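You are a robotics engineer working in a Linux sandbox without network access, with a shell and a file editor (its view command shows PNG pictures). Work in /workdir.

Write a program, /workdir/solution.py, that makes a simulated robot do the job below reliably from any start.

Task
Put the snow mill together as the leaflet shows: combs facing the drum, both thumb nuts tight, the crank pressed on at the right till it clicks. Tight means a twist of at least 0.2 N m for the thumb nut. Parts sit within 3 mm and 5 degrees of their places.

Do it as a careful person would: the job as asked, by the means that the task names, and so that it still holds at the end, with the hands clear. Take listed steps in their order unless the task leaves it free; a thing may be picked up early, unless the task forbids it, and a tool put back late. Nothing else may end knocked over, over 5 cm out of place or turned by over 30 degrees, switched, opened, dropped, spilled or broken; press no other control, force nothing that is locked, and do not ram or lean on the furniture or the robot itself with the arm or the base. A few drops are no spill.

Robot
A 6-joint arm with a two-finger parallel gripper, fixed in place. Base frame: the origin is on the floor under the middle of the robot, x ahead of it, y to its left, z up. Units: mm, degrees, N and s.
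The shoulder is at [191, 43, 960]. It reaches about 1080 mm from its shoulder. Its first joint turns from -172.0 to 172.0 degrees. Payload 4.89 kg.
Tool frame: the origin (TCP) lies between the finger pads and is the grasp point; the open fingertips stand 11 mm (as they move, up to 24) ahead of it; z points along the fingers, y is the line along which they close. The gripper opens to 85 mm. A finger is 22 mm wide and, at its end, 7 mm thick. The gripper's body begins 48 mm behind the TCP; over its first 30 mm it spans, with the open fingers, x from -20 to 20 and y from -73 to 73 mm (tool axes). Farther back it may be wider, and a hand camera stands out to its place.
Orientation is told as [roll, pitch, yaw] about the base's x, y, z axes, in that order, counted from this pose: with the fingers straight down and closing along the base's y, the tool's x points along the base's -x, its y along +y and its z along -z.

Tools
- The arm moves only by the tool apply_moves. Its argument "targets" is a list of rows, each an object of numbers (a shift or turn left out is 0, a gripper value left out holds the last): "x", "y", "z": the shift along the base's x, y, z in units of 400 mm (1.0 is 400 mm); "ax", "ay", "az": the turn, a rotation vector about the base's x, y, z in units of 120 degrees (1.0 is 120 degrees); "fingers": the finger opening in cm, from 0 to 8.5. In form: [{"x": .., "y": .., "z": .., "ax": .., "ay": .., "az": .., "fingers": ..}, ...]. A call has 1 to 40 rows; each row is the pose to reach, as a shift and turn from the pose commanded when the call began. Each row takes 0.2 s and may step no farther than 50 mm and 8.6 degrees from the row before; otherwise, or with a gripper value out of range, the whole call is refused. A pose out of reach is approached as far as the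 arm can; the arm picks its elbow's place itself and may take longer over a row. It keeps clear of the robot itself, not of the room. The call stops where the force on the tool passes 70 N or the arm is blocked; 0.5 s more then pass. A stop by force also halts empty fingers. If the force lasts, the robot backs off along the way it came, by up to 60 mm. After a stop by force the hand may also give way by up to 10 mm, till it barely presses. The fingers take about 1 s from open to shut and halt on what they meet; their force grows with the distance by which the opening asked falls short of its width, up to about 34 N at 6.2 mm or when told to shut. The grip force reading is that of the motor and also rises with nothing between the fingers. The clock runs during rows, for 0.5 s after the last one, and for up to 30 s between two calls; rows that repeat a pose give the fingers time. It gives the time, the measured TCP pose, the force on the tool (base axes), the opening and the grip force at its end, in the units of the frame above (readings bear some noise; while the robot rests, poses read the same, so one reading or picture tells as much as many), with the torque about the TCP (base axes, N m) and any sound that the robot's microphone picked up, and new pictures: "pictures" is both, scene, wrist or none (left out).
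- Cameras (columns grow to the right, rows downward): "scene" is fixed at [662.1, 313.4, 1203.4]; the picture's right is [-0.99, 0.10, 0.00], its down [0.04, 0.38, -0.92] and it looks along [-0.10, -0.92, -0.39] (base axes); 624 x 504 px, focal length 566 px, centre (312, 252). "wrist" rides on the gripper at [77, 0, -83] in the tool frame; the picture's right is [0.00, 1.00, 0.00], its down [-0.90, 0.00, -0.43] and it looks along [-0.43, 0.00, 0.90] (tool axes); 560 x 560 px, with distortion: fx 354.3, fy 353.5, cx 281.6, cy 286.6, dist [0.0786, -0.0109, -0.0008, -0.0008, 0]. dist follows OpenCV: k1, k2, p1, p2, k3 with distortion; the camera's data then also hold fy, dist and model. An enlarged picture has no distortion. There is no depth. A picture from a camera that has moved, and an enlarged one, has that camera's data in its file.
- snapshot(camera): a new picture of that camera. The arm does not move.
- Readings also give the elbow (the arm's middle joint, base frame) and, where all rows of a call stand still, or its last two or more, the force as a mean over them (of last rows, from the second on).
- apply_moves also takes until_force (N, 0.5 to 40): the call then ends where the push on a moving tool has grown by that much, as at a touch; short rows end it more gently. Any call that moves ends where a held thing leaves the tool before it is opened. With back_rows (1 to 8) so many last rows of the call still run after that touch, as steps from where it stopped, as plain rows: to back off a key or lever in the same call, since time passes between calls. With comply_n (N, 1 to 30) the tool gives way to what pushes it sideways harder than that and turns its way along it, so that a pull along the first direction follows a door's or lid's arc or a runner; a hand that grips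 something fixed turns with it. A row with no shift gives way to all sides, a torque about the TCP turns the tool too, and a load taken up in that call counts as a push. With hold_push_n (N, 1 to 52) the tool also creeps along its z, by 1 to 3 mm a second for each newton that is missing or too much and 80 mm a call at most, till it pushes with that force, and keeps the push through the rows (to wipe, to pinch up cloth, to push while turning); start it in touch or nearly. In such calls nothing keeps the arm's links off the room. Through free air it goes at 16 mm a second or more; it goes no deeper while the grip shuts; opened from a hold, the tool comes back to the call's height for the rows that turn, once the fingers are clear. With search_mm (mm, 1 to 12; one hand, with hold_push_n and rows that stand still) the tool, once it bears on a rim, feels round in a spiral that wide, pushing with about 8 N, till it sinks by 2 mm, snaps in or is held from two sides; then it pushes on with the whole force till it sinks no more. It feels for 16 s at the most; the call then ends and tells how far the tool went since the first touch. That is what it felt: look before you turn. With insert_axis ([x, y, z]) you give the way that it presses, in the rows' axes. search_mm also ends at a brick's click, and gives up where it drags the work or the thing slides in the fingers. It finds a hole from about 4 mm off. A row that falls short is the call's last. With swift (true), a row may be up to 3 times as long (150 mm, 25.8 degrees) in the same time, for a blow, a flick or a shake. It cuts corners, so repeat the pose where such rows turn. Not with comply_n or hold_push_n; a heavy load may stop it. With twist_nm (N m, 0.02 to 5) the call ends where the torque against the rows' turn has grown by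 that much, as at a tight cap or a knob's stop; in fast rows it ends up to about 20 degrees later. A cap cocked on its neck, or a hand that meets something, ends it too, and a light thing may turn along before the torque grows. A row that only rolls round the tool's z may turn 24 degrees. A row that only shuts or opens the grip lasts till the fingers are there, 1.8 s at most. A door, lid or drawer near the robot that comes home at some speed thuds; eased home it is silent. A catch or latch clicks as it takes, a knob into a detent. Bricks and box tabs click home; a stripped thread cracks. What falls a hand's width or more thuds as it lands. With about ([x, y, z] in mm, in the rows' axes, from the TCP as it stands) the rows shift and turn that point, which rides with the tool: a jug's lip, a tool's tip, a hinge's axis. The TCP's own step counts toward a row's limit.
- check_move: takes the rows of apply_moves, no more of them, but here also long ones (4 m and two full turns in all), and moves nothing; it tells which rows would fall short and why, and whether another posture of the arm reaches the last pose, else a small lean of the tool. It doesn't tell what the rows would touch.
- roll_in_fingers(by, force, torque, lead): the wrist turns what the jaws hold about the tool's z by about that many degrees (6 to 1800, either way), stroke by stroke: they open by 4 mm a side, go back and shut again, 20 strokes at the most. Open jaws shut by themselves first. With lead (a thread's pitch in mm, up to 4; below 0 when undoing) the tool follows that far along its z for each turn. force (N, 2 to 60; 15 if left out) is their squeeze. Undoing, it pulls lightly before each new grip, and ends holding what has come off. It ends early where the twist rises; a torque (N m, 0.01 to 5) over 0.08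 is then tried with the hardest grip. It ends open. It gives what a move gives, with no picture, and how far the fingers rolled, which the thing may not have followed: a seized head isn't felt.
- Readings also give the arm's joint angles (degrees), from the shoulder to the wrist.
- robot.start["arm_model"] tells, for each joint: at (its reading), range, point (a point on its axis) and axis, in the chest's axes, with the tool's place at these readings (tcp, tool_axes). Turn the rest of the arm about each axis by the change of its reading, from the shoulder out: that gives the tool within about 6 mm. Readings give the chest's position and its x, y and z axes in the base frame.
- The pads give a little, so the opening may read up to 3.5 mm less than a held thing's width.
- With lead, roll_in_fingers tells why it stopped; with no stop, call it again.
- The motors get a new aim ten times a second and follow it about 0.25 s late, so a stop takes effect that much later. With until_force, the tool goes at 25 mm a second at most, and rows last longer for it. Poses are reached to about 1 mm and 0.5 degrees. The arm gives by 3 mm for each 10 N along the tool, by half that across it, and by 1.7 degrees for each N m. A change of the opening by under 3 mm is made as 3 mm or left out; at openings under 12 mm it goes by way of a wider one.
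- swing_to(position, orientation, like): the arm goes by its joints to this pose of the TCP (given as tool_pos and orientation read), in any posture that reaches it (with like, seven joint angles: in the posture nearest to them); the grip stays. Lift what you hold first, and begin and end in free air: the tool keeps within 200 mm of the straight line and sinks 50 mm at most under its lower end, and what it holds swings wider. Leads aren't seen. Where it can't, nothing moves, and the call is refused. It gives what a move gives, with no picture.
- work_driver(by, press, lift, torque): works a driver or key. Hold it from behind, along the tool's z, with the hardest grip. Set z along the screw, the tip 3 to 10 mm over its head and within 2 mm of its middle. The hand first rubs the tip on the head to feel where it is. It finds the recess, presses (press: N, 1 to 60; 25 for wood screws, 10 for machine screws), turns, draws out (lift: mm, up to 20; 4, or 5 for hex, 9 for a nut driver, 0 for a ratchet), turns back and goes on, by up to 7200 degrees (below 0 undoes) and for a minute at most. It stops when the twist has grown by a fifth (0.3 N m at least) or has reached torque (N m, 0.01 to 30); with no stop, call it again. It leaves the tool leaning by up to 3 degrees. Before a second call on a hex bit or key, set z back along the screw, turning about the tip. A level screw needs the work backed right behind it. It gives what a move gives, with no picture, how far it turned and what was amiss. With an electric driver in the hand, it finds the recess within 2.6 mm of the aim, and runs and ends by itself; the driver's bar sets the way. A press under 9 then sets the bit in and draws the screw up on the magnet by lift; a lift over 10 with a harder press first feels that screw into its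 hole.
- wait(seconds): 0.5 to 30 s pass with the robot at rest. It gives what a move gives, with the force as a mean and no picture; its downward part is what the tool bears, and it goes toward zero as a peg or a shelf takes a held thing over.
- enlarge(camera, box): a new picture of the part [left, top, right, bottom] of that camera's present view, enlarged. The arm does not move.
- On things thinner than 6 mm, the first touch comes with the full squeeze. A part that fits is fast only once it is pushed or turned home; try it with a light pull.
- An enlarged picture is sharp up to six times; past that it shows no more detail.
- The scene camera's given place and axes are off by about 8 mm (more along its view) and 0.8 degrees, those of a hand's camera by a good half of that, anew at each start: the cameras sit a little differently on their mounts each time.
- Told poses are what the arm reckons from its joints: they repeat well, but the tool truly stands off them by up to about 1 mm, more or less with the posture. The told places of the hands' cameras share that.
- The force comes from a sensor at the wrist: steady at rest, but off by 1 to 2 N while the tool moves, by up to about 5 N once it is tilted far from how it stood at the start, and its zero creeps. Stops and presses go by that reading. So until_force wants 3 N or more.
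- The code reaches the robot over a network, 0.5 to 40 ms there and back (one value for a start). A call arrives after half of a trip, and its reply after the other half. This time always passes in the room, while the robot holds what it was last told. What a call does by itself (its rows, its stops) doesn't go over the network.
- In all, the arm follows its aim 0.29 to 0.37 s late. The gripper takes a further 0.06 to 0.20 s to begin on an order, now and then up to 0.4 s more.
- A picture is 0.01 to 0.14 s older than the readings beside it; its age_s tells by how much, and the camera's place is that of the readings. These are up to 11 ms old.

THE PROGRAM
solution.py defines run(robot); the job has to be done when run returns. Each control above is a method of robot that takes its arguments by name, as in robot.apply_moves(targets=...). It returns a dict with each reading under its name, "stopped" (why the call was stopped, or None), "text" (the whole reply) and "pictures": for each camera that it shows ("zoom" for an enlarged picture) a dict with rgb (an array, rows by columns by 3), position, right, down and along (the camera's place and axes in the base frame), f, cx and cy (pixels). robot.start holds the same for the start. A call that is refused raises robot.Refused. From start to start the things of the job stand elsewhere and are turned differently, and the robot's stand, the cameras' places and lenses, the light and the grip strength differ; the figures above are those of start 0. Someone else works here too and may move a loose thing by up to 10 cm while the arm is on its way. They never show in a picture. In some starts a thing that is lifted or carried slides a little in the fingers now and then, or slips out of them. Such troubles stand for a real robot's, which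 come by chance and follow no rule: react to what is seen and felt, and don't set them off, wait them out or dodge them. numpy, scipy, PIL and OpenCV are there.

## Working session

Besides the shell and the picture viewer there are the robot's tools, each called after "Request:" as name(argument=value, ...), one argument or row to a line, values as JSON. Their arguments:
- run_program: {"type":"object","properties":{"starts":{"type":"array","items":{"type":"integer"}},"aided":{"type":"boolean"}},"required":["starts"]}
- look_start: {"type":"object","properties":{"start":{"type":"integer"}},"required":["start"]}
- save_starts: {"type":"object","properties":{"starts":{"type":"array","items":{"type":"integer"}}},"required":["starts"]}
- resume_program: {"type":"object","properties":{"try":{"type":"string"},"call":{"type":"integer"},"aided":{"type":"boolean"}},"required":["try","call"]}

Start 0 reads:
time_s: 0.0
tool_pos: [331.1, -398.4, 1049.5]
orientation: [0.1, 0.1, -0.1]
force: [0.0, 0.0, 0.0]
moment: [0.0, 0.0, 0.0]
width: 85.2
grip_force: 0.1
joint angles: [-71.9, -2.4, 0.0, 106.1, 103.6, 90.0, -71.8]
elbow: [60.9, 19.1, 1384.9]
chest position: [-0.0, -0.1, 960.0]
chest axes: [[1.0, 0.0, 0.0], [0.0, 1.0, 0.0], [0.0, 0.0, 1.0]]
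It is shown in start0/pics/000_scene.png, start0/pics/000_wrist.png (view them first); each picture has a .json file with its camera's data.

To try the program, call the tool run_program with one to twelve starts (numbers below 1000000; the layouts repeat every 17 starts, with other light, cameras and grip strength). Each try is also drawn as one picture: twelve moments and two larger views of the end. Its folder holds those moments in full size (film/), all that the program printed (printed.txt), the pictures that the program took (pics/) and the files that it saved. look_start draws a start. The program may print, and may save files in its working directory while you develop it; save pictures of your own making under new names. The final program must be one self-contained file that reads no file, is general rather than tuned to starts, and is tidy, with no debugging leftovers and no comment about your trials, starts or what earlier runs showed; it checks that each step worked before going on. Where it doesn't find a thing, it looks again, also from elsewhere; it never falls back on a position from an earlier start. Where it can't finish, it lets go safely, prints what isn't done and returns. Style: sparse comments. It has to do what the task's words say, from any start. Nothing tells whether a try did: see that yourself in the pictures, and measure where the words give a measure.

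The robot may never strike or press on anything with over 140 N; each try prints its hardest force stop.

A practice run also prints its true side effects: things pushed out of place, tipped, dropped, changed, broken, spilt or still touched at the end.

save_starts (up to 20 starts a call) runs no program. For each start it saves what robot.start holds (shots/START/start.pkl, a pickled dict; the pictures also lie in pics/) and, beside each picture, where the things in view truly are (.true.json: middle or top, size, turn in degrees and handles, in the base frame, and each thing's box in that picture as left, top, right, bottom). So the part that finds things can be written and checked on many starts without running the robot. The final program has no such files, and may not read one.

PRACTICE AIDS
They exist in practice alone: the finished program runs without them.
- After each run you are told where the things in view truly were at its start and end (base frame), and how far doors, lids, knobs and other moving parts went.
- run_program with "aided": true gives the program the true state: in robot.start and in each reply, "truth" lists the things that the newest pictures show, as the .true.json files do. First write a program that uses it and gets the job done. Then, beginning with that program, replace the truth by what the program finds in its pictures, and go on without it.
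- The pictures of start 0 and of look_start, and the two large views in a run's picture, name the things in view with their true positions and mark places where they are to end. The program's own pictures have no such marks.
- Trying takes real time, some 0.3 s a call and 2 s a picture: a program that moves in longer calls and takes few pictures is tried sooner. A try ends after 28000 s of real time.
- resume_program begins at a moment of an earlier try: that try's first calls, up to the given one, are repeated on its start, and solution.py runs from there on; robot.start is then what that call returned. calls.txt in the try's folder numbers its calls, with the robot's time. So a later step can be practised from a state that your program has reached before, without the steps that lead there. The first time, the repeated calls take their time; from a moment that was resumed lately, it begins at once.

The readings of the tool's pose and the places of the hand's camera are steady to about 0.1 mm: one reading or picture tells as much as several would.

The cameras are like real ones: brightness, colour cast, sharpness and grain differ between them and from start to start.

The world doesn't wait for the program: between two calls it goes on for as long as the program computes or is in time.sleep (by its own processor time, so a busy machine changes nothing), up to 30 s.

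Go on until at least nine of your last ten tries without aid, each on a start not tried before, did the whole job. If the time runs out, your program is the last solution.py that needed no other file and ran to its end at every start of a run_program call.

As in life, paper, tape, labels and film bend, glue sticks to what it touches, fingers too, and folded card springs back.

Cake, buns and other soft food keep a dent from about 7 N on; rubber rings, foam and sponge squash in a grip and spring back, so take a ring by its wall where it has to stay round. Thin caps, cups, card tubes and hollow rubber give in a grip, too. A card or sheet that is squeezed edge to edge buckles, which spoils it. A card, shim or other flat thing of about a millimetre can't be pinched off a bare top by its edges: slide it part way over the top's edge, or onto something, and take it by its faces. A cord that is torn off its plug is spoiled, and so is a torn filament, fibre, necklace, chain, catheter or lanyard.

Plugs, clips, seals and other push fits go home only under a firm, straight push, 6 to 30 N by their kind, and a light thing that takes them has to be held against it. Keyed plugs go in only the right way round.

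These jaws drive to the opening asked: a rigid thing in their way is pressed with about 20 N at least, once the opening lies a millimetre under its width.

```bash
cd /workdir; ls -laR . | head -50; cat start0/pics/*.json; nproc; python3 -V; pip list 2>/dev/null
```

```text
.:
total 16
drwxr-xr-x  4 agent agent 4096 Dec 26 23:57 .
drwxr-xr-x 22 root  root  4096 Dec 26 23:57 ..
drwxr-xr-x  2 agent agent 4096 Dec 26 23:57 pics
drwxr-xr-x  3 agent agent 4096 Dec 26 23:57 start0

./pics:
total 8
drwxr-xr-x 2 agent agent 4096 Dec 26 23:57 .
drwxr-xr-x 4 agent agent 4096 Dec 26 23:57 ..

./start0:
total 12
drwxr-xr-x 3 agent agent 4096 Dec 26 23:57 .
drwxr-xr-x 4 agent agent 4096 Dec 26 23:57 ..
drwxr-xr-x 2 agent agent 4096 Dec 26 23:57 pics

./start0/pics:
total 824
drwxr-xr-x 2 agent agent   4096 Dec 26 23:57 .
drwxr-xr-x 3 agent agent   4096 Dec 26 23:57 ..
-rw-r--r-- 1 agent agent    196 Jan  1  1970 000_scene.json
-rw-r--r-- 1 agent agent 409260 Jan  1  1970 000_scene.png
-rw-r--r-- 1 agent agent    274 Jan  1  1970 000_wrist.json
-rw-r--r-- 1 agent agent 415021 Jan  1  1970 000_wrist.png
{"position": [662.1, 313.4, 1203.4], "right": [-0.9945, 0.1049, 0.0], "down": [0.0405, 0.3844, -0.9223], "along": [-0.0967, -0.9172, -0.3865], "f": 566.1, "cx": 312.0, "cy": 252.0, "age_s": 0.038}{"position": [254.2, -398.9, 1131.0], "right": [0.0019, 1.0, 0.0015], "down": [0.9031, -0.0024, 0.4293], "along": [0.4293, 0.0006, -0.9031], "f": 354.3, "cx": 281.6, "cy": 286.6, "fy": 353.5, "dist": [0.0786, -0.0109, -0.0008, -0.0008, 0], "model": "radial", "age_s": 0.021}2
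Python 3.13.15
```

View /workdir/start0/pics/000_scene.png

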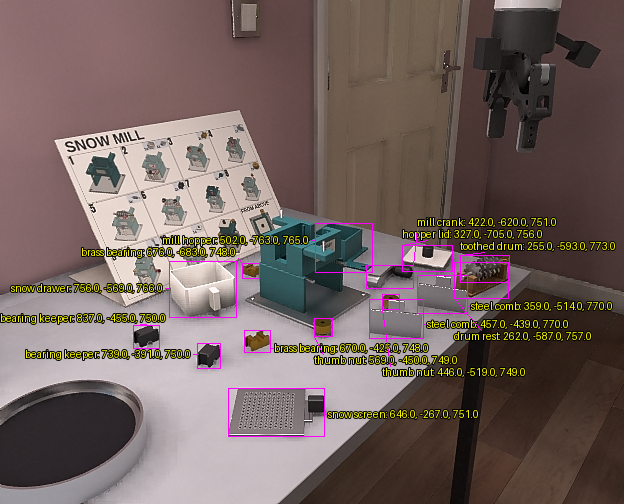

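View /workdir/start0/pics/000_wrist.png

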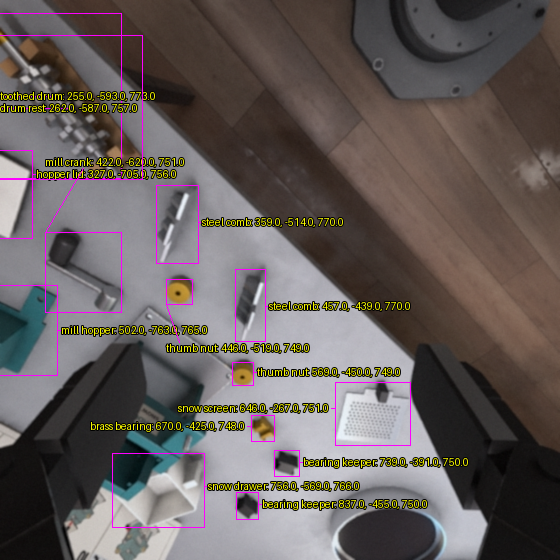

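Request:
save_starts(
  starts=[0,1,2,3,4,5,6,7,8,9,10,11,12,13,14,15,16],
)

```text
shots/0: start.pkl, pics/000_scene.true.json, pics/000_wrist.true.json
shots/1: start.pkl, pics/000_scene.true.json, pics/000_wrist.true.json
shots/2: start.pkl, pics/000_scene.true.json, pics/000_wrist.true.json
shots/3: start.pkl, pics/000_scene.true.json, pics/000_wrist.true.json
shots/4: start.pkl, pics/000_scene.true.json, pics/000_wrist.true.json
shots/5: start.pkl, pics/000_scene.true.json, pics/000_wrist.true.json
shots/6: start.pkl, pics/000_scene.true.json, pics/000_wrist.true.json
shots/7: start.pkl, pics/000_scene.true.json, pics/000_wrist.true.json
shots/8: start.pkl, pics/000_scene.true.json, pics/000_wrist.true.json
shots/9: start.pkl, pics/000_scene.true.json, pics/000_wrist.true.json
shots/10: start.pkl, pics/000_scene.true.json, pics/000_wrist.true.json
shots/11: start.pkl, pics/000_scene.true.json, pics/000_wrist.true.json
shots/12: start.pkl, pics/000_scene.true.json, pics/000_wrist.true.json
shots/13: start.pkl, pics/000_scene.true.json, pics/000_wrist.true.json
shots/14: start.pkl, pics/000_scene.true.json, pics/000_wrist.true.json
shots/15: start.pkl, pics/000_scene.true.json, pics/000_wrist.true.json
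shots/16: start.pkl, pics/000_scene.true.json, pics/000_wrist.true.json
```

Request:
look_start(
  start=1,
)

```text
time_s: 0.0
tool_pos: [-128.3, -765.0, 1101.3]
orientation: [0.0, 0.0, 0.0]
force: [0.0, 0.0, 0.0]
moment: [0.0, 0.0, 0.0]
width: 85.1
grip_force: 0.0
joint angles: [-113.6, 43.3, 0.0, 35.8, 79.1, 90.0, -113.6]
elbow: [-49.9, -270.0, 1269.1]
chest position: [0.1, -0.0, 960.1]
chest axes: [[1.0, -0.0002, 0.0], [0.0002, 1.0, 0.0], [0.0, 0.0, 1.0]]
pictures: runs/002_start1/pics/000_scene.png, runs/002_start1/pics/000_wrist.png
```

```bash
cd /workdir; cat shots/0/pics/000_scene.true.json; echo; cat shots/0/pics/000_wrist.true.json; echo; python3 -c "
import pickle
d=pickle.load(open('shots/0/start.pkl','rb'))
for k,v in d.items():
    if k!='pictures': print(k,v)
print({k:{a:(b if a!='rgb' else b.shape) for a,b in v.items()} for k,v in d['pictures'].items()})
"; python3 -c "import cv2,scipy,numpy;print(cv2.__version__,scipy.__version__,numpy.__version__)"; free -g; which gcc g++ cc
```

```text
{"time_s": 0.0, "things": [{"name": "snow screen", "centre": [646.0, -267.0, 751.0], "size": [89.0, 113.0, 22.0], "yaw": -97.0, "tilt": 0, "foot_top_z": [740.0, 762.0], "box": [228, 388, 324, 436]}, {"name": "snow drawer", "centre": [756.0, -569.0, 766.0], "size": [88.0, 108.0, 52.0], "yaw": -155.0, "tilt": 0, "foot_top_z": [740.0, 792.0], "box": [169, 261, 236, 317]}, {"name": "brass bearing", "centre": [670.0, -425.0, 748.0], "size": [19.0, 32.0, 16.0], "yaw": -57.0, "tilt": 0, "foot_top_z": [740.0, 756.0], "box": [244, 330, 270, 352]}, {"name": "bearing keeper", "centre": [739.0, -391.0, 750.0], "size": [19.0, 32.0, 19.0], "yaw": 155.0, "tilt": 0, "foot_top_z": [740.0, 759.0], "box": [197, 343, 220, 368]}, {"name": "steel comb", "centre": [457.0, -439.0, 770.0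], "size": [79.0, 19.0, 60.0], "yaw": 162.0, "tilt": 0, "foot_top_z": [740.0, 800.0], "box": [369, 299, 423, 338]}, {"name": "brass bearing", "centre": [676.0, -683.0, 748.0], "size": [19.0, 32.0, 16.0], "yaw": 47.0, "tilt": 0, "foot_top_z": [740.0, 756.0], "box": [242, 263, 259, 278]}, {"name": "bearing keeper", "centre": [837.0, -455.0, 750.0], "size": [19.0, 32.0, 19.0], "yaw": 129.0, "tilt": 0, "foot_top_z": [740.0, 759.0], "box": [133, 325, 159, 348]}, {"name": "steel comb", "centre": [359.0, -514.0, 770.0], "size": [79.0, 19.0, 60.0], "yaw": 154.0, "tilt": 0, "foot_top_z": [740.0, 800.0], "box": [417, 275, 467, 313]}, {"name": "toothed drum", "centre": [255.0, -593.0, 773.0], "size": [36.0, 36.0, 138.0], "yaw": 123.0, "tilt": 90, "foot_top_z": [752.0, 794.0], "box": [460, 255, 509, 282]}, {"name": "mill hopper", "centre": [502.0, -763.0, 765.0], "size": [112.0, 182.0, 50.0], "yaw": -126.0, "tilt": 0, "foot_top_z": [740.0, 790.0], "box": [315, 223, 372, 272]}, {"name": "hopper lid", "centre": [327.0, -705.0, 756.0], "size": [82.0, 82.0, 33.0], "yaw": -121.0, "tilt": 0, "foot_top_z": [740.0, 773.0], "box": [402, 245, 452, 271]}, {"name": "thumb nut", "centre": [569.0, -450.0, 749.0], "size": [27.0, 27.0, 19.0], "yaw": -160.0, "tilt": 0, "foot_top_z": [740.0, 759.0], "box": [314, 318, 332, 336]}, {"name": "thumb nut", "centre": [446.0, -519.0, 749.0], "size": [27.0, 27.0, 19.0], "yaw": 1.0, "tilt": 0, "foot_top_z": [740.0, 759.0], "box": [382, 294, 399, 309]}, {"name": "mill crank", "centre": [422.0, -620.0, 751.0], "size": [86.0, 23.0, 60.0], "yaw": -125.0, "tilt": 88, "foot_top_z": [737.0, 765.0], "box": [366, 265, 413, 288]}, {"name": "drum rest", "centre": [262.0, -587.0, 757.0], "size": [112.0, 40.0, 35.0], "yaw": -147.0, "tilt": 0, "foot_top_z": [740.0, 775.0],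 "box": [454, 262, 508, 298]}]}
{"time_s": 0.0, "things": [{"name": "snow screen", "centre": [646.0, -267.0, 751.0], "size": [89.0, 113.0, 22.0], "yaw": -97.0, "tilt": 0, "foot_top_z": [740.0, 762.0], "box": [335, 382, 410, 445]}, {"name": "snow drawer", "centre": [756.0, -569.0, 766.0], "size": [88.0, 108.0, 52.0], "yaw": -155.0, "tilt": 0, "foot_top_z": [740.0, 792.0], "box": [112, 453, 204, 527]}, {"name": "brass bearing", "centre": [670.0, -425.0, 748.0], "size": [19.0, 32.0, 16.0], "yaw": -57.0, "tilt": 0, "foot_top_z": [740.0, 756.0], "box": [251, 415, 274, 441]}, {"name": "bearing keeper", "centre": [739.0, -391.0, 750.0], "size": [19.0, 32.0, 19.0], "yaw": 155.0, "tilt": 0, "foot_top_z": [740.0, 759.0], "box": [274, 450, 299, 476]}, {"name": "steel comb", "centre": [457.0, -439.0, 770.0], "size": [79.0, 19.0, 60.0], "yaw": 162.0, "tilt": 0, "foot_top_z": [740.0, 800.0], "box": [235, 269, 265, 341]}, {"name": "brass bearing", "centre": [676.0, -683.0, 748.0], "size": [19.0, 32.0, 16.0], "yaw": 47.0, "tilt": 0, "foot_top_z": [740.0, 756.0]}, {"name": "bearing keeper", "centre": [837.0, -455.0, 750.0], "size": [19.0, 32.0, 19.0], "yaw": 129.0, "tilt": 0, "foot_top_z": [740.0, 759.0], "box": [236, 492, 258, 519]}, {"name": "steel comb", "centre": [359.0, -514.0, 770.0], "size": [79.0, 19.0, 60.0], "yaw": 154.0, "tilt": 0, "foot_top_z": [740.0, 800.0], "box": [156, 185, 198, 263]}, {"name": "toothed drum", "centre": [255.0, -593.0, 773.0], "size": [36.0, 36.0, 138.0], "yaw": 123.0, "tilt": 90, "foot_top_z": [752.0, 794.0], "box": [-15, 13, 121, 178]}, {"name": "mill hopper", "centre": [502.0, -763.0, 765.0], "size": [112.0, 182.0, 50.0], "yaw": -126.0, "tilt": 0, "foot_top_z": [740.0, 790.0], "box": [-7, 285, 57, 375]}, {"name": "hopper lid", "centre": [327.0, -705.0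, 756.0], "size": [82.0, 82.0, 33.0], "yaw": -121.0, "tilt": 0, "foot_top_z": [740.0, 773.0], "box": [-8, 150, 32, 238]}, {"name": "thumb nut", "centre": [569.0, -450.0, 749.0], "size": [27.0, 27.0, 19.0], "yaw": -160.0, "tilt": 0, "foot_top_z": [740.0, 759.0], "box": [232, 362, 253, 385]}, {"name": "thumb nut", "centre": [446.0, -519.0, 749.0], "size": [27.0, 27.0, 19.0], "yaw": 1.0, "tilt": 0, "foot_top_z": [740.0, 759.0], "box": [166, 279, 192, 304]}, {"name": "mill crank", "centre": [422.0, -620.0, 751.0], "size": [86.0, 23.0, 60.0], "yaw": -125.0, "tilt": 88, "foot_top_z": [737.0, 765.0], "box": [45, 232, 121, 312]}, {"name": "drum rest", "centre": [262.0, -587.0, 757.0], "size": [112.0, 40.0, 35.0], "yaw": -147.0, "tilt": 0, "foot_top_z": [740.0, 775.0], "box": [-3, 35, 142, 179]}]}
stopped None
text time_s: 0.0
tool_pos: [331.1, -398.4, 1049.5]
orientation: [0.1, 0.1, -0.1]
force: [0.0, 0.0, 0.0]
moment: [0.0, 0.0, 0.0]
width: 85.2
grip_force: 0.1
joint angles: [-71.9, -2.4, 0.0, 106.1, 103.6, 90.0, -71.8]
elbow: [60.9, 19.1, 1384.9]
chest position: [-0.0, -0.1, 960.0]
chest axes: [[1.0, 0.0, 0.0], [0.0, 1.0, 0.0], [0.0, 0.0, 1.0]]
time_s 0.0
tool_pos [331.1, -398.4, 1049.5]
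orientation [0.1, 0.1, -0.1]
force [0.0, 0.0, 0.0]
moment [0.0, 0.0, 0.0]
width 85.2
grip_force 0.1
joint angles [-71.9, -2.4, 0.0, 106.1, 103.6, 90.0, -71.8]
elbow [60.9, 19.1, 1384.9]
chest position [-0.0, -0.1, 960.0]
chest axes [[1.0, 0.0, 0.0], [0.0, 1.0, 0.0], [0.0, 0.0, 1.0]]
arm_model {'at': [-71.89, -2.38, 0.0, 106.09, 103.6, 90.04, -71.83], 'range': [[-170.0, 170.0], [-95.0, 112.0], [0.0, 0.0], [2.0, 164.0], [-66.0, 273.0], [-170.0, 170.0], [-175.0, 175.0]], 'point': [[60.0, 0.0, 0.0], [191.2, 42.9, 0.0], [191.2, 42.9, 0.0], [61.2, 19.0, 424.6], [179.5, -343.0, 331.7], [300.2, -303.5, 331.7], [331.2, -398.4, 231.5]], 'axis': [[0.0, 0.0, 1.0], [0.9505, 0.3108, 0.0], [0.0, 0.0, 0.0], [0.9505, 0.3108, 0.0], [-0.9505, -0.3108, 0.0], [-0.3108, 0.9505, 0.002], [-0.0013, 0.0016, -1.0]], 'slides': [False, False, False, False, False, False, False], 'tcp': [331.0, -398.2, 89.5], 'tool_axes': [[-1.0, 0.0011, 0.0013], [0.0011, 1.0, 0.0016], [-0.0013, 0.0016, -1.0]]}
{'scene': {'position': array([ 662.1,  313.4, 1203.4]), 'right': array([-0.9945,  0.1049,  0.    ]), 'down': array([ 0.0405,  0.3844, -0.9223]), 'along': array([-0.0967, -0.9172, -0.3865]), 'f': 566.1, 'cx': 312.0, 'cy': 252.0, 'age_s': 0.038, 'rgb': (504, 624, 3)}, 'wrist': {'position': array([ 254.2, -398.9, 1131. ]), 'right': array([0.0019, 1.    , 0.0015]), 'down': array([ 0.9031, -0.0024,  0.4293]), 'along': array([ 4.293e-01,  6.000e-04, -9.031e-01]), 'f': 354.3, 'cx': 281.6, 'cy': 286.6, 'fy': 353.5, 'dist': array([ 0.0786, -0.0109, -0.0008, -0.0008,  0.    ]), 'model': 'radial', 'age_s': 0.021, 'rgb': (560, 560, 3)}}
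4.12.0 1.16.1 2.3.5
               total        used        free      shared  buff/cache   available
Mem:               3           0           3           0           0           3
Swap:              0           0           0which: no gcc in (/usr/local/sbin:/usr/local/bin:/usr/sbin:/usr/bin:/sbin:/bin)
which: no g++ in (/usr/local/sbin:/usr/local/bin:/usr/sbin:/usr/bin:/sbin:/bin)
which: no cc in (/usr/local/sbin:/usr/local/bin:/usr/sbin:/usr/bin:/sbin:/bin)
```

View /workdir/runs/002_start1/pics/000_scene.png

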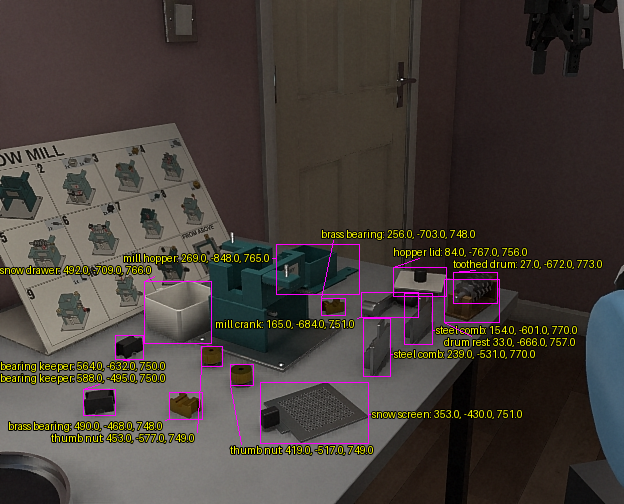

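View /workdir/runs/002_start1/pics/000_wrist.png

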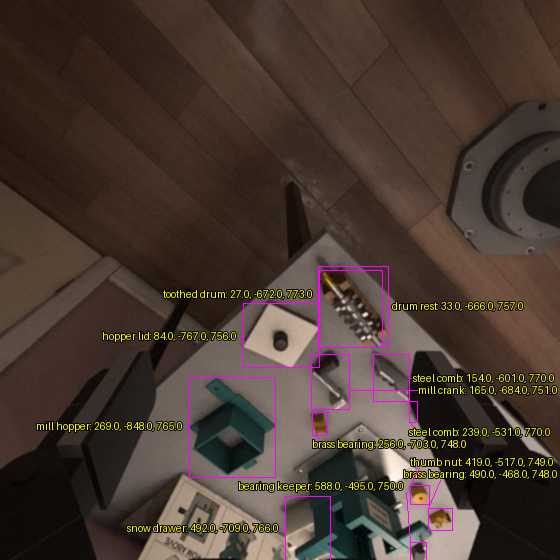

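```bash
cd /workdir; mkdir -p dev v; cat > dev/sheet.py <<'E'
import pickle,numpy as np,cv2,json
from PIL import Image
for cam in ('scene','wrist'):
    ims=[]
    for s in range(17):
        d=pickle.load(open(f'shots/{s}/start.pkl','rb'))
        im=d['pictures'][cam]['rgb'].copy()
        cv2.putText(im,str(s),(10,30),0,1,(255,255,0),2)
        ims.append(im)
        if cam=='scene': print(s,d['tool_pos'],d['orientation'],d['joint angles'],d['pictures']['scene']['position'],d['pictures']['scene']['along'],d['pictures']['scene']['f'],d['pictures']['wrist']['f'],d['pictures']['wrist']['dist'],d['pictures']['wrist']['rgb'].shape, d['pictures']['scene']['rgb'].shape)
    ims.append(ims[0]*0)
    for k in range(2):
        Image.fromarray(np.vstack([np.hstack(ims[k*9+i*3:k*9+i*3+3]) for i in range(3)])).save(f'v/sheet_{cam}{k}.png')
E
python3 dev/sheet.py
```

```text
0 [331.1, -398.4, 1049.5] [0.1, 0.1, -0.1] [-71.9, -2.4, 0.0, 106.1, 103.6, 90.0, -71.8] [ 662.1  313.4 1203.4] [-0.0967 -0.9172 -0.3865] 566.1 354.3 [ 0.0786 -0.0109 -0.0008 -0.0008  0.    ] (560, 560, 3) (504, 624, 3)
1 [-128.3, -765.0, 1101.3] [0.0, 0.0, 0.0] [-113.6, 43.3, 0.0, 35.8, 79.1, 90.0, -113.6] [ 464.3  185.3 1152.4] [-0.1836 -0.9334 -0.3084] 616.1 354.3 [ 0.0786 -0.0109 -0.0008 -0.0008  0.    ] (560, 560, 3) (504, 624, 3)
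2 [466.0, -105.7, 1061.4] [0.0, 0.1, -0.3] [-33.2, -11.9, 0.0, 112.5, 100.6, 90.1, -32.9] [-837.8 -419.7 1352.6] [ 0.9386 -0.055  -0.3406] 692.4 354.3 [ 0.0786 -0.0109 -0.0008 -0.0008  0.    ] (560, 560, 3) (504, 624, 3)
3 [245.0, -465.8, 1142.6] [0.0, 0.0, 0.0] [-83.8, -1.2, 0.0, 91.3, 90.0, 90.0, -83.8] [ 849.   214.8 1184.1] [-0.4366 -0.825  -0.3588] 580.4 354.3 [ 0.0786 -0.0109 -0.0008 -0.0008  0.    ] (560, 560, 3) (504, 624, 3)
4 [452.6, -312.4, 1048.8] [0.1, 0.0, -0.1] [-54.0, 0.4, 0.0, 103.5, 103.8, 90.0, -54.0] [ 727.1  197.9 1206.9] [-0.1619 -0.9142 -0.3715] 603.6 354.3 [ 0.0786 -0.0109 -0.0008 -0.0008  0.    ] (560, 560, 3) (504, 624, 3)
5 [14.2, -594.8, 1054.6] [0.0, 0.0, 0.0] [-107.4, 13.2, 0.0, 88.2, 101.4, 90.0, -107.4] [ 800.9  227.6 1272.1] [-0.4875 -0.7498 -0.4475] 551.3 354.3 [ 0.0786 -0.0109 -0.0008 -0.0008  0.    ] (560, 560, 3) (504, 624, 3)
6 [174.3, -586.0, 1088.0] [0.0, 0.0, 0.0] [-91.9, 12.5, 0.0, 84.1, 96.6, 90.0, -91.9] [ 600.9  397.5 1245.1] [-0.0537 -0.907  -0.4177] 603.4 354.3 [ 0.0786 -0.0109 -0.0008 -0.0008  0.    ] (560, 560, 3) (504, 624, 3)
7 [559.2, -43.2, 1104.5] [0.1, -0.1, 0.1] [-20.5, -1.0, 0.0, 96.7, 95.7, 89.9, -20.6] [-387.8 -713.  1259.3] [ 0.8999  0.1832 -0.3957] 558.8 354.3 [ 0.0786 -0.0109 -0.0008 -0.0008  0.    ] (560, 560, 3) (504, 624, 3)
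8 [522.2, -208.8, 1146.1] [0.0, 0.1, 0.0] [-39.6, -0.4, 0.0, 89.9, 89.5, 90.1, -39.6] [ 937.7  515.5 1295.1] [-0.4088 -0.856  -0.3164] 692.4 354.3 [ 0.0786 -0.0109 -0.0008 -0.0008  0.    ] (560, 560, 3) (504, 624, 3)
9 [-207.0, -747.8, 1148.2] [0.0, 0.0, 0.0] [-119.3, 49.0, 0.0, 18.3, 67.3, 90.0, -119.3] [ 601.7  152.3 1320.8] [-0.3057 -0.7893 -0.5326] 544.3 354.3 [ 0.0786 -0.0109 -0.0008 -0.0008  0.    ] (560, 560, 3) (504, 624, 3)
10 [135.8, -544.0, 1094.0] [0.0, 0.0, 0.0] [-96.2, 5.8, 0.0, 91.0, 96.9, 90.0, -96.2] [-355.4 -594.4 1239.9] [ 0.9188  0.0947 -0.3831] 540.1 354.3 [ 0.0786 -0.0109 -0.0008 -0.0008  0.    ] (560, 560, 3) (504, 624, 3)
11 [15.8, -560.2, 1108.3] [0.0, 0.0, 0.0] [-108.3, 7.5, 0.0, 87.1, 94.5, 90.0, -108.3] [ 398.   358.9 1283.9] [ 0.0642 -0.886  -0.4591] 589.8 354.3 [ 0.0786 -0.0109 -0.0008 -0.0008  0.    ] (560, 560, 3) (504, 624, 3)
12 [605.2, -15.7, 1051.7] [0.0, 0.0, 0.0] [-15.9, 6.4, 0.0, 96.7, 103.1, 90.0, -15.9] [ 845.1  339.2 1264.2] [-0.2308 -0.887  -0.3999] 664.1 354.3 [ 0.0786 -0.0109 -0.0008 -0.0008  0.    ] (560, 560, 3) (504, 624, 3)
13 [551.8, -98.6, 1079.2] [0.0, 0.0, 0.0] [-26.8, -0.5, 0.0, 99.8, 99.3, 90.0, -26.8] [-649.  -671.4 1426.3] [ 0.8852  0.1905 -0.4245] 692.4 354.3 [ 0.0786 -0.0109 -0.0008 -0.0008  0.    ] (560, 560, 3) (504, 624, 3)
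14 [355.3, -362.7, 1096.5] [0.0, 0.0, 0.0] [-67.5, -5.6, 0.0, 102.1, 96.5, 90.0, -67.5] [ 824.   591.5 1451.9] [-0.2563 -0.8513 -0.4578] 692.4 354.3 [ 0.0786 -0.0109 -0.0008 -0.0008  0.    ] (560, 560, 3) (504, 624, 3)
15 [475.3, -182.3, 1038.7] [0.0, 0.0, 0.0] [-40.9, -6.1, 0.0, 111.2, 105.1, 90.0, -40.9] [ 304.   285.7 1206.2] [ 0.1446 -0.9215 -0.3604] 574.8 354.3 [ 0.0786 -0.0109 -0.0008 -0.0008  0.    ] (560, 560, 3) (504, 624, 3)
16 [529.1, -346.5, 1114.9] [0.0, -0.1, 0.1] [-49.8, 10.3, 0.0, 82.9, 93.2, 89.9, -49.8] [ 850.4  207.4 1323.1] [-0.4656 -0.7112 -0.5267] 585.7 354.3 [ 0.0786 -0.0109 -0.0008 -0.0008  0.    ] (560, 560, 3) (504, 624, 3)
```

View /workdir/v/sheet_scene0.png

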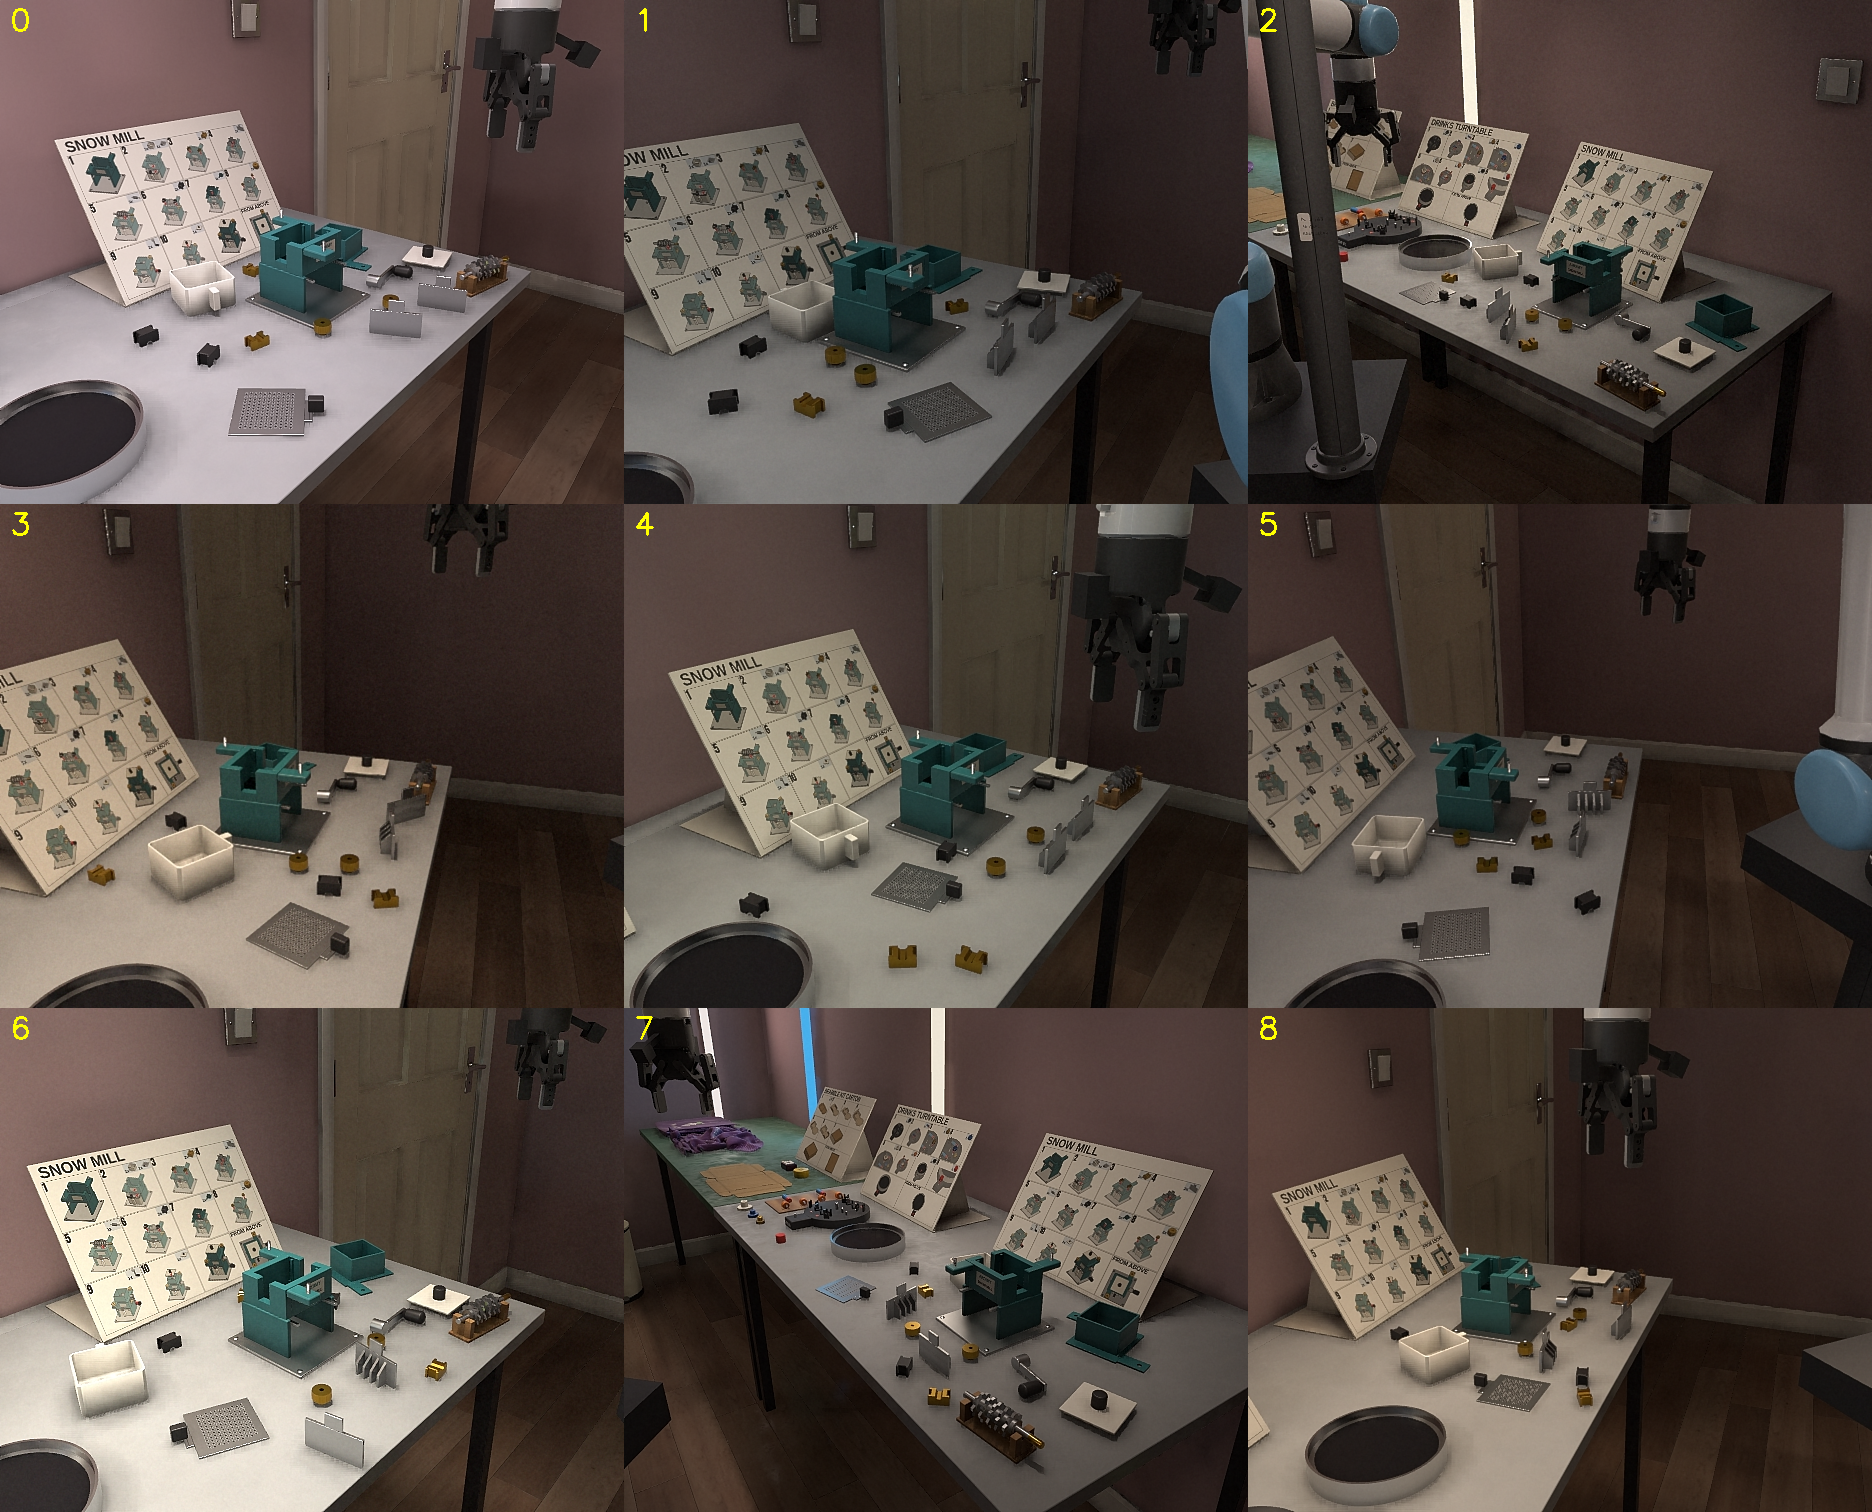

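View /workdir/v/sheet_scene1.png

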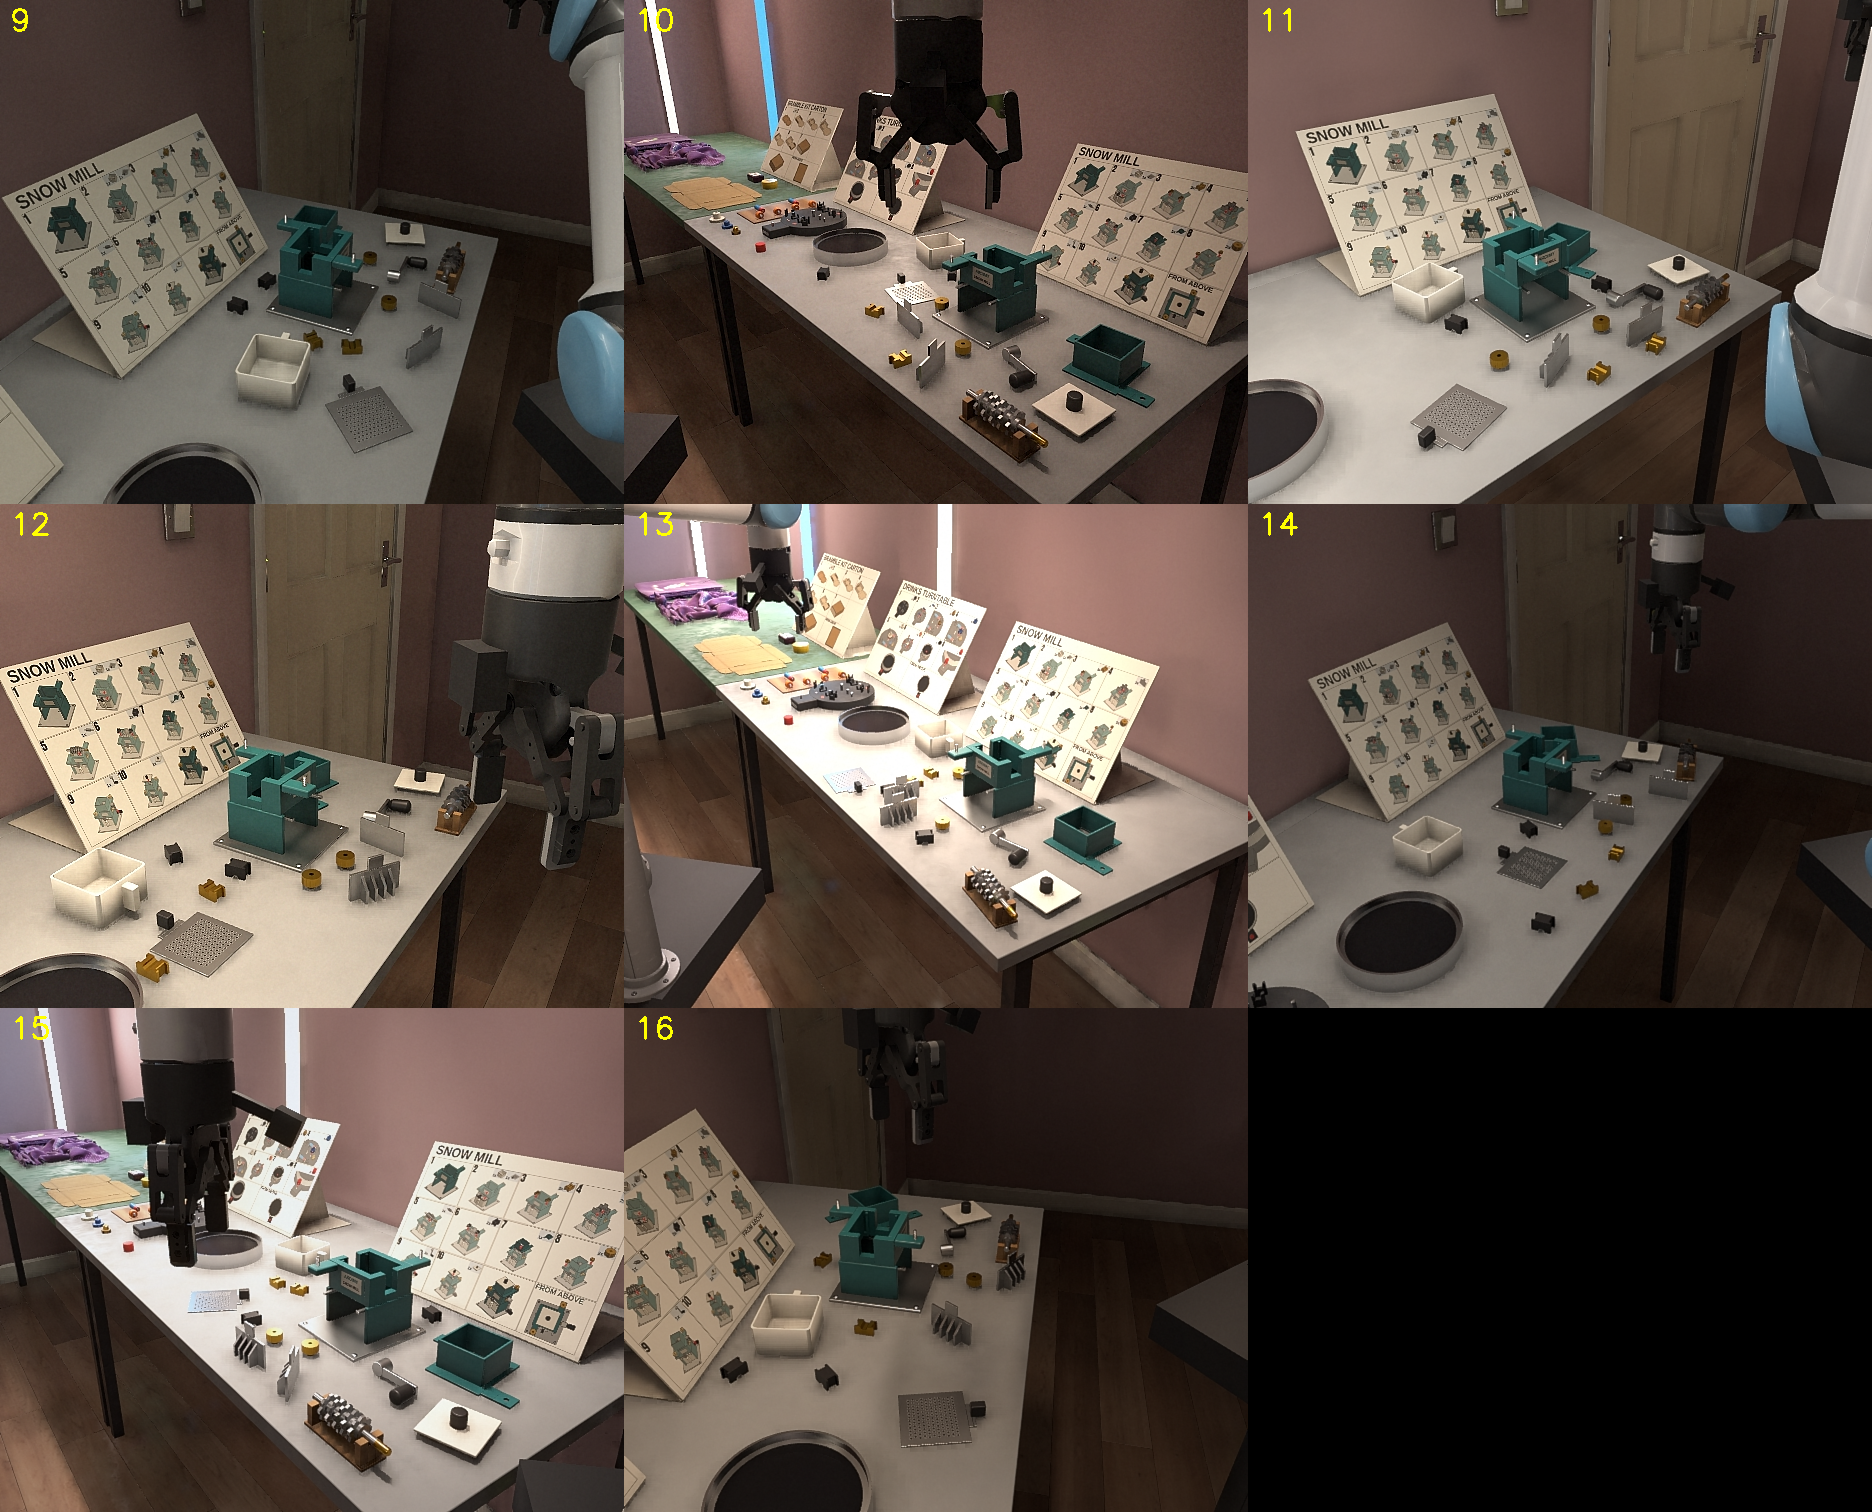

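```bash
cd /workdir; cat > solution.py <<'E'
def run(robot):
    print(robot.start.get('truth'))
    for box in ([410,130,624,360],[420,150,530,260],[520,160,624,270],[400,220,510,330],[490,240,624,360],[290,220,440,370]):
        r=robot.enlarge(camera='scene',box=box)
        print(r['text'], r['pictures']['zoom']['rgb'].shape)
E
```

```text
(no output)
```

Request:
run_program(
  starts=[15],
  aided=true,
)

```text
start 15: the program ran to its end; ended at 0 s after 6 calls; force stops 0; side effects: none; picture: runs/003_start15/film.png
truly, at the start (base frame, mm): snow screen middle [626.0, -652.0, 751.0], turned -75.0 degrees; snow drawer middle [493.0, -840.0, 766.0], turned -122.0 degrees; brass bearing middle [483.0, -709.0, 748.0], turned -115.0 degrees; bearing keeper middle [543.0, -570.0, 750.0], turned 125.0 degrees; steel comb middle [521.0, -456.0, 770.0], turned -42.0 degrees; brass bearing middle [533.0, -736.0, 748.0], turned -136.0 degrees; bearing keeper middle [235.0, -636.0, 750.0], turned -145.0 degrees; steel comb middle [445.0, -397.0, 770.0], turned -91.0 degrees; toothed drum middle [346.0, -284.0, 773.0], turned 46.0 degrees; mill hopper middle [179.0, -482.0, 765.0], turned 51.0 degrees; hopper lid middle [213.0, -327.0, 756.0], turned 151.0 degrees; thumb nut middle [490.0, -517.0, 749.0], turned -164.0 degrees; thumb nut middle [427.0, -488.0, 749.0], turned 55.0 degrees; mill crank middle [300.0, -413.0, 751.0], turned 140.0 degrees; drum rest middle [353.0, -289.0, 757.0], turned 136.0 degrees
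truly, at the end (base frame, mm): snow screen middle [626.0, -652.0, 751.0], turned -75.0 degrees; snow drawer middle [493.0, -840.0, 766.0], turned -122.0 degrees; brass bearing middle [483.0, -709.0, 748.0], turned -115.0 degrees; bearing keeper middle [543.0, -570.0, 750.0], turned 125.0 degrees; steel comb middle [521.0, -456.0, 770.0], turned -42.0 degrees; brass bearing middle [533.0, -736.0, 748.0], turned -136.0 degrees; bearing keeper middle [235.0, -636.0, 750.0], turned -145.0 degrees; steel comb middle [445.0, -397.0, 770.0], turned -91.0 degrees; toothed drum middle [346.0, -284.0, 773.0], turned 46.0 degrees; mill hopper middle [179.0, -482.0, 765.0], turned 51.0 degrees; hopper lid middle [213.0, -327.0, 756.0], turned 151.0 degrees; thumb nut middle [490.0, -517.0, 749.0], turned -164.0 degrees; thumb nut middle [427.0, -488.0, 749.0], turned 55.0 degrees; mill crank middle [300.0, -413.0, 751.0], turned 140.0 degrees; drum rest middle [353.0, -289.0, 757.0], turned 136.0 degrees
'name': 'snow screen', 'centre': [626.0, -652.0, 751.0], 'size': [89.0, 113.0, 22.0], 'yaw': -75.0, 'tilt': 0, 'foot_top_z': [740.0, 762.0]}, {'name': 'snow drawer', 'centre': [493.0, -840.0, 766.0], 'size': [88.0, 108.0, 52.0], 'yaw': -122.0, 'tilt': 0, 'foot_top_z': [740.0, 792.0]}, {'name': 'brass bearing', 'centre': [483.0, -709.0, 748.0], 'size': [19.0, 32.0, 16.0], 'yaw': -115.0, 'tilt': 0, 'foot_top_z': [740.0, 756.0]}, {'name': 'bearing keeper', 'centre': [543.0, -570.0, 750.0], 'size': [19.0, 32.0, 19.0], 'yaw': 125.0, 'tilt': 0, 'foot_top_z': [740.0, 759.0]}, {'name': 'steel comb', 'centre': [521.0, -456.0, 770.0], 'size': [79.0, 19.0, 60.0], 'yaw': -42.0, 'tilt': 0, 'foot_top_z': [740.0, 800.0]}, {'name': 'brass bearing', 'centre': [533.0, -736.0, 748.0], 'size': [19.0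, 32.0, 16.0], 'yaw': -136.0, 'tilt': 0, 'foot_top_z': [740.0, 756.0]}, {'name': 'bearing keeper', 'centre': [235.0, -636.0, 750.0], 'size': [19.0, 32.0, 19.0], 'yaw': -145.0, 'tilt': 0, 'foot_top_z': [740.0, 759.0]}, {'name': 'steel comb', 'centre': [445.0, -397.0, 770.0], 'size': [79.0, 19.0, 60.0], 'yaw': -91.0, 'tilt': 0, 'foot_top_z': [740.0, 800.0]}, {'name': 'toothed drum', 'centre': [346.0, -284.0, 773.0], 'size': [36.0, 36.0, 138.0], 'yaw': 46.0, 'tilt': 90, 'foot_top_z': [752.0, 794.0]}, {'name': 'mill hopper', 'centre': [179.0, -482.0, 765.0], 'size': [112.0, 182.0, 50.0], 'yaw': 51.0, 'tilt': 0, 'foot_top_z': [740.0, 790.0]}, {'name': 'hopper lid', 'centre': [213.0, -327.0, 756.0], 'size': [82.0, 82.0, 33.0], 'yaw': 151.0, 'tilt': 0, 'foot_top_z': [740.0, 773.0]}, {'name': 'thumb nut', 'centre': [490.0, -517.0, 749.0], 'size': [27.0, 27.0, 19.0], 'yaw': -164.0, 'tilt': 0, 'foot_top_z': [740.0, 759.0]}, {'name': 'thumb nut', 'centre': [427.0, -488.0, 749.0], 'size': [27.0, 27.0, 19.0], 'yaw': 55.0, 'tilt': 0, 'foot_top_z': [740.0, 759.0]}, {'name': 'mill crank', 'centre': [300.0, -413.0, 751.0], 'size': [86.0, 23.0, 60.0], 'yaw': 140.0, 'tilt': 88, 'foot_top_z': [737.0, 765.0]}, {'name': 'drum rest', 'centre': [353.0, -289.0, 757.0], 'size': [112.0, 40.0, 35.0], 'yaw': 136.0, 'tilt': 0, 'foot_top_z': [740.0, 775.0]}]
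2.19 times; it has an f, cx and cy of its own (504, 624, 3)
4.58 times; it has an f, cx and cy of its own (504, 624, 3)
4.58 times; it has an f, cx and cy of its own (504, 624, 3)
4.58 times; it has an f, cx and cy of its own (504, 624, 3)
4.20 times; it has an f, cx and cy of its own (504, 624, 3)
3.36 times; it has an f, cx and cy of its own (504, 624, 3)
```

```bash
cd /workdir; ls -R runs/003_start15; cat > dev/tile.py <<'E'
import sys,numpy as np
from PIL import Image, ImageDraw
out=sys.argv[1]; n=int(sys.argv[2]); sc=float(sys.argv[3]); fs=sys.argv[4:]
ims=[Image.open(f).convert('RGB') for f in fs]
ims=[i.resize((int(i.width*sc),int(i.height*sc)),Image.LANCZOS) for i in ims]
w=max(i.width for i in ims);h=max(i.height for i in ims)
S=Image.new('RGB',(w*n,h*((len(ims)+n-1)//n)))
for k,i in enumerate(ims):
    ImageDraw.Draw(i).text((3,3),fs[k].split('/')[-1],fill=(255,255,0))
    S.paste(i,(k%n*w,k//n*h))
S.save(out)
E
python3 dev/tile.py v/t.png 3 1 runs/003_start15/pics/*zoom*.png
```

```text
runs/003_start15:
calls.txt
film
film.png
pics
printed.txt
solution.py

runs/003_start15/film:
00_0s.png
01_0s.png
02_0s.png
03_0s.png
04_0s.png
05_0s.png
06_0s.png
07_0s.png
08_0s.png
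09_0s.png
10_0s.png
11_0s.png

runs/003_start15/pics:
000_scene.json
000_scene.png
000_wrist.json
000_wrist.png
001_zoom.json
001_zoom.png
002_zoom.json
002_zoom.png
003_zoom.json
003_zoom.png
004_zoom.json
004_zoom.png
005_zoom.json
005_zoom.png
006_zoom.json
006_zoom.png
```

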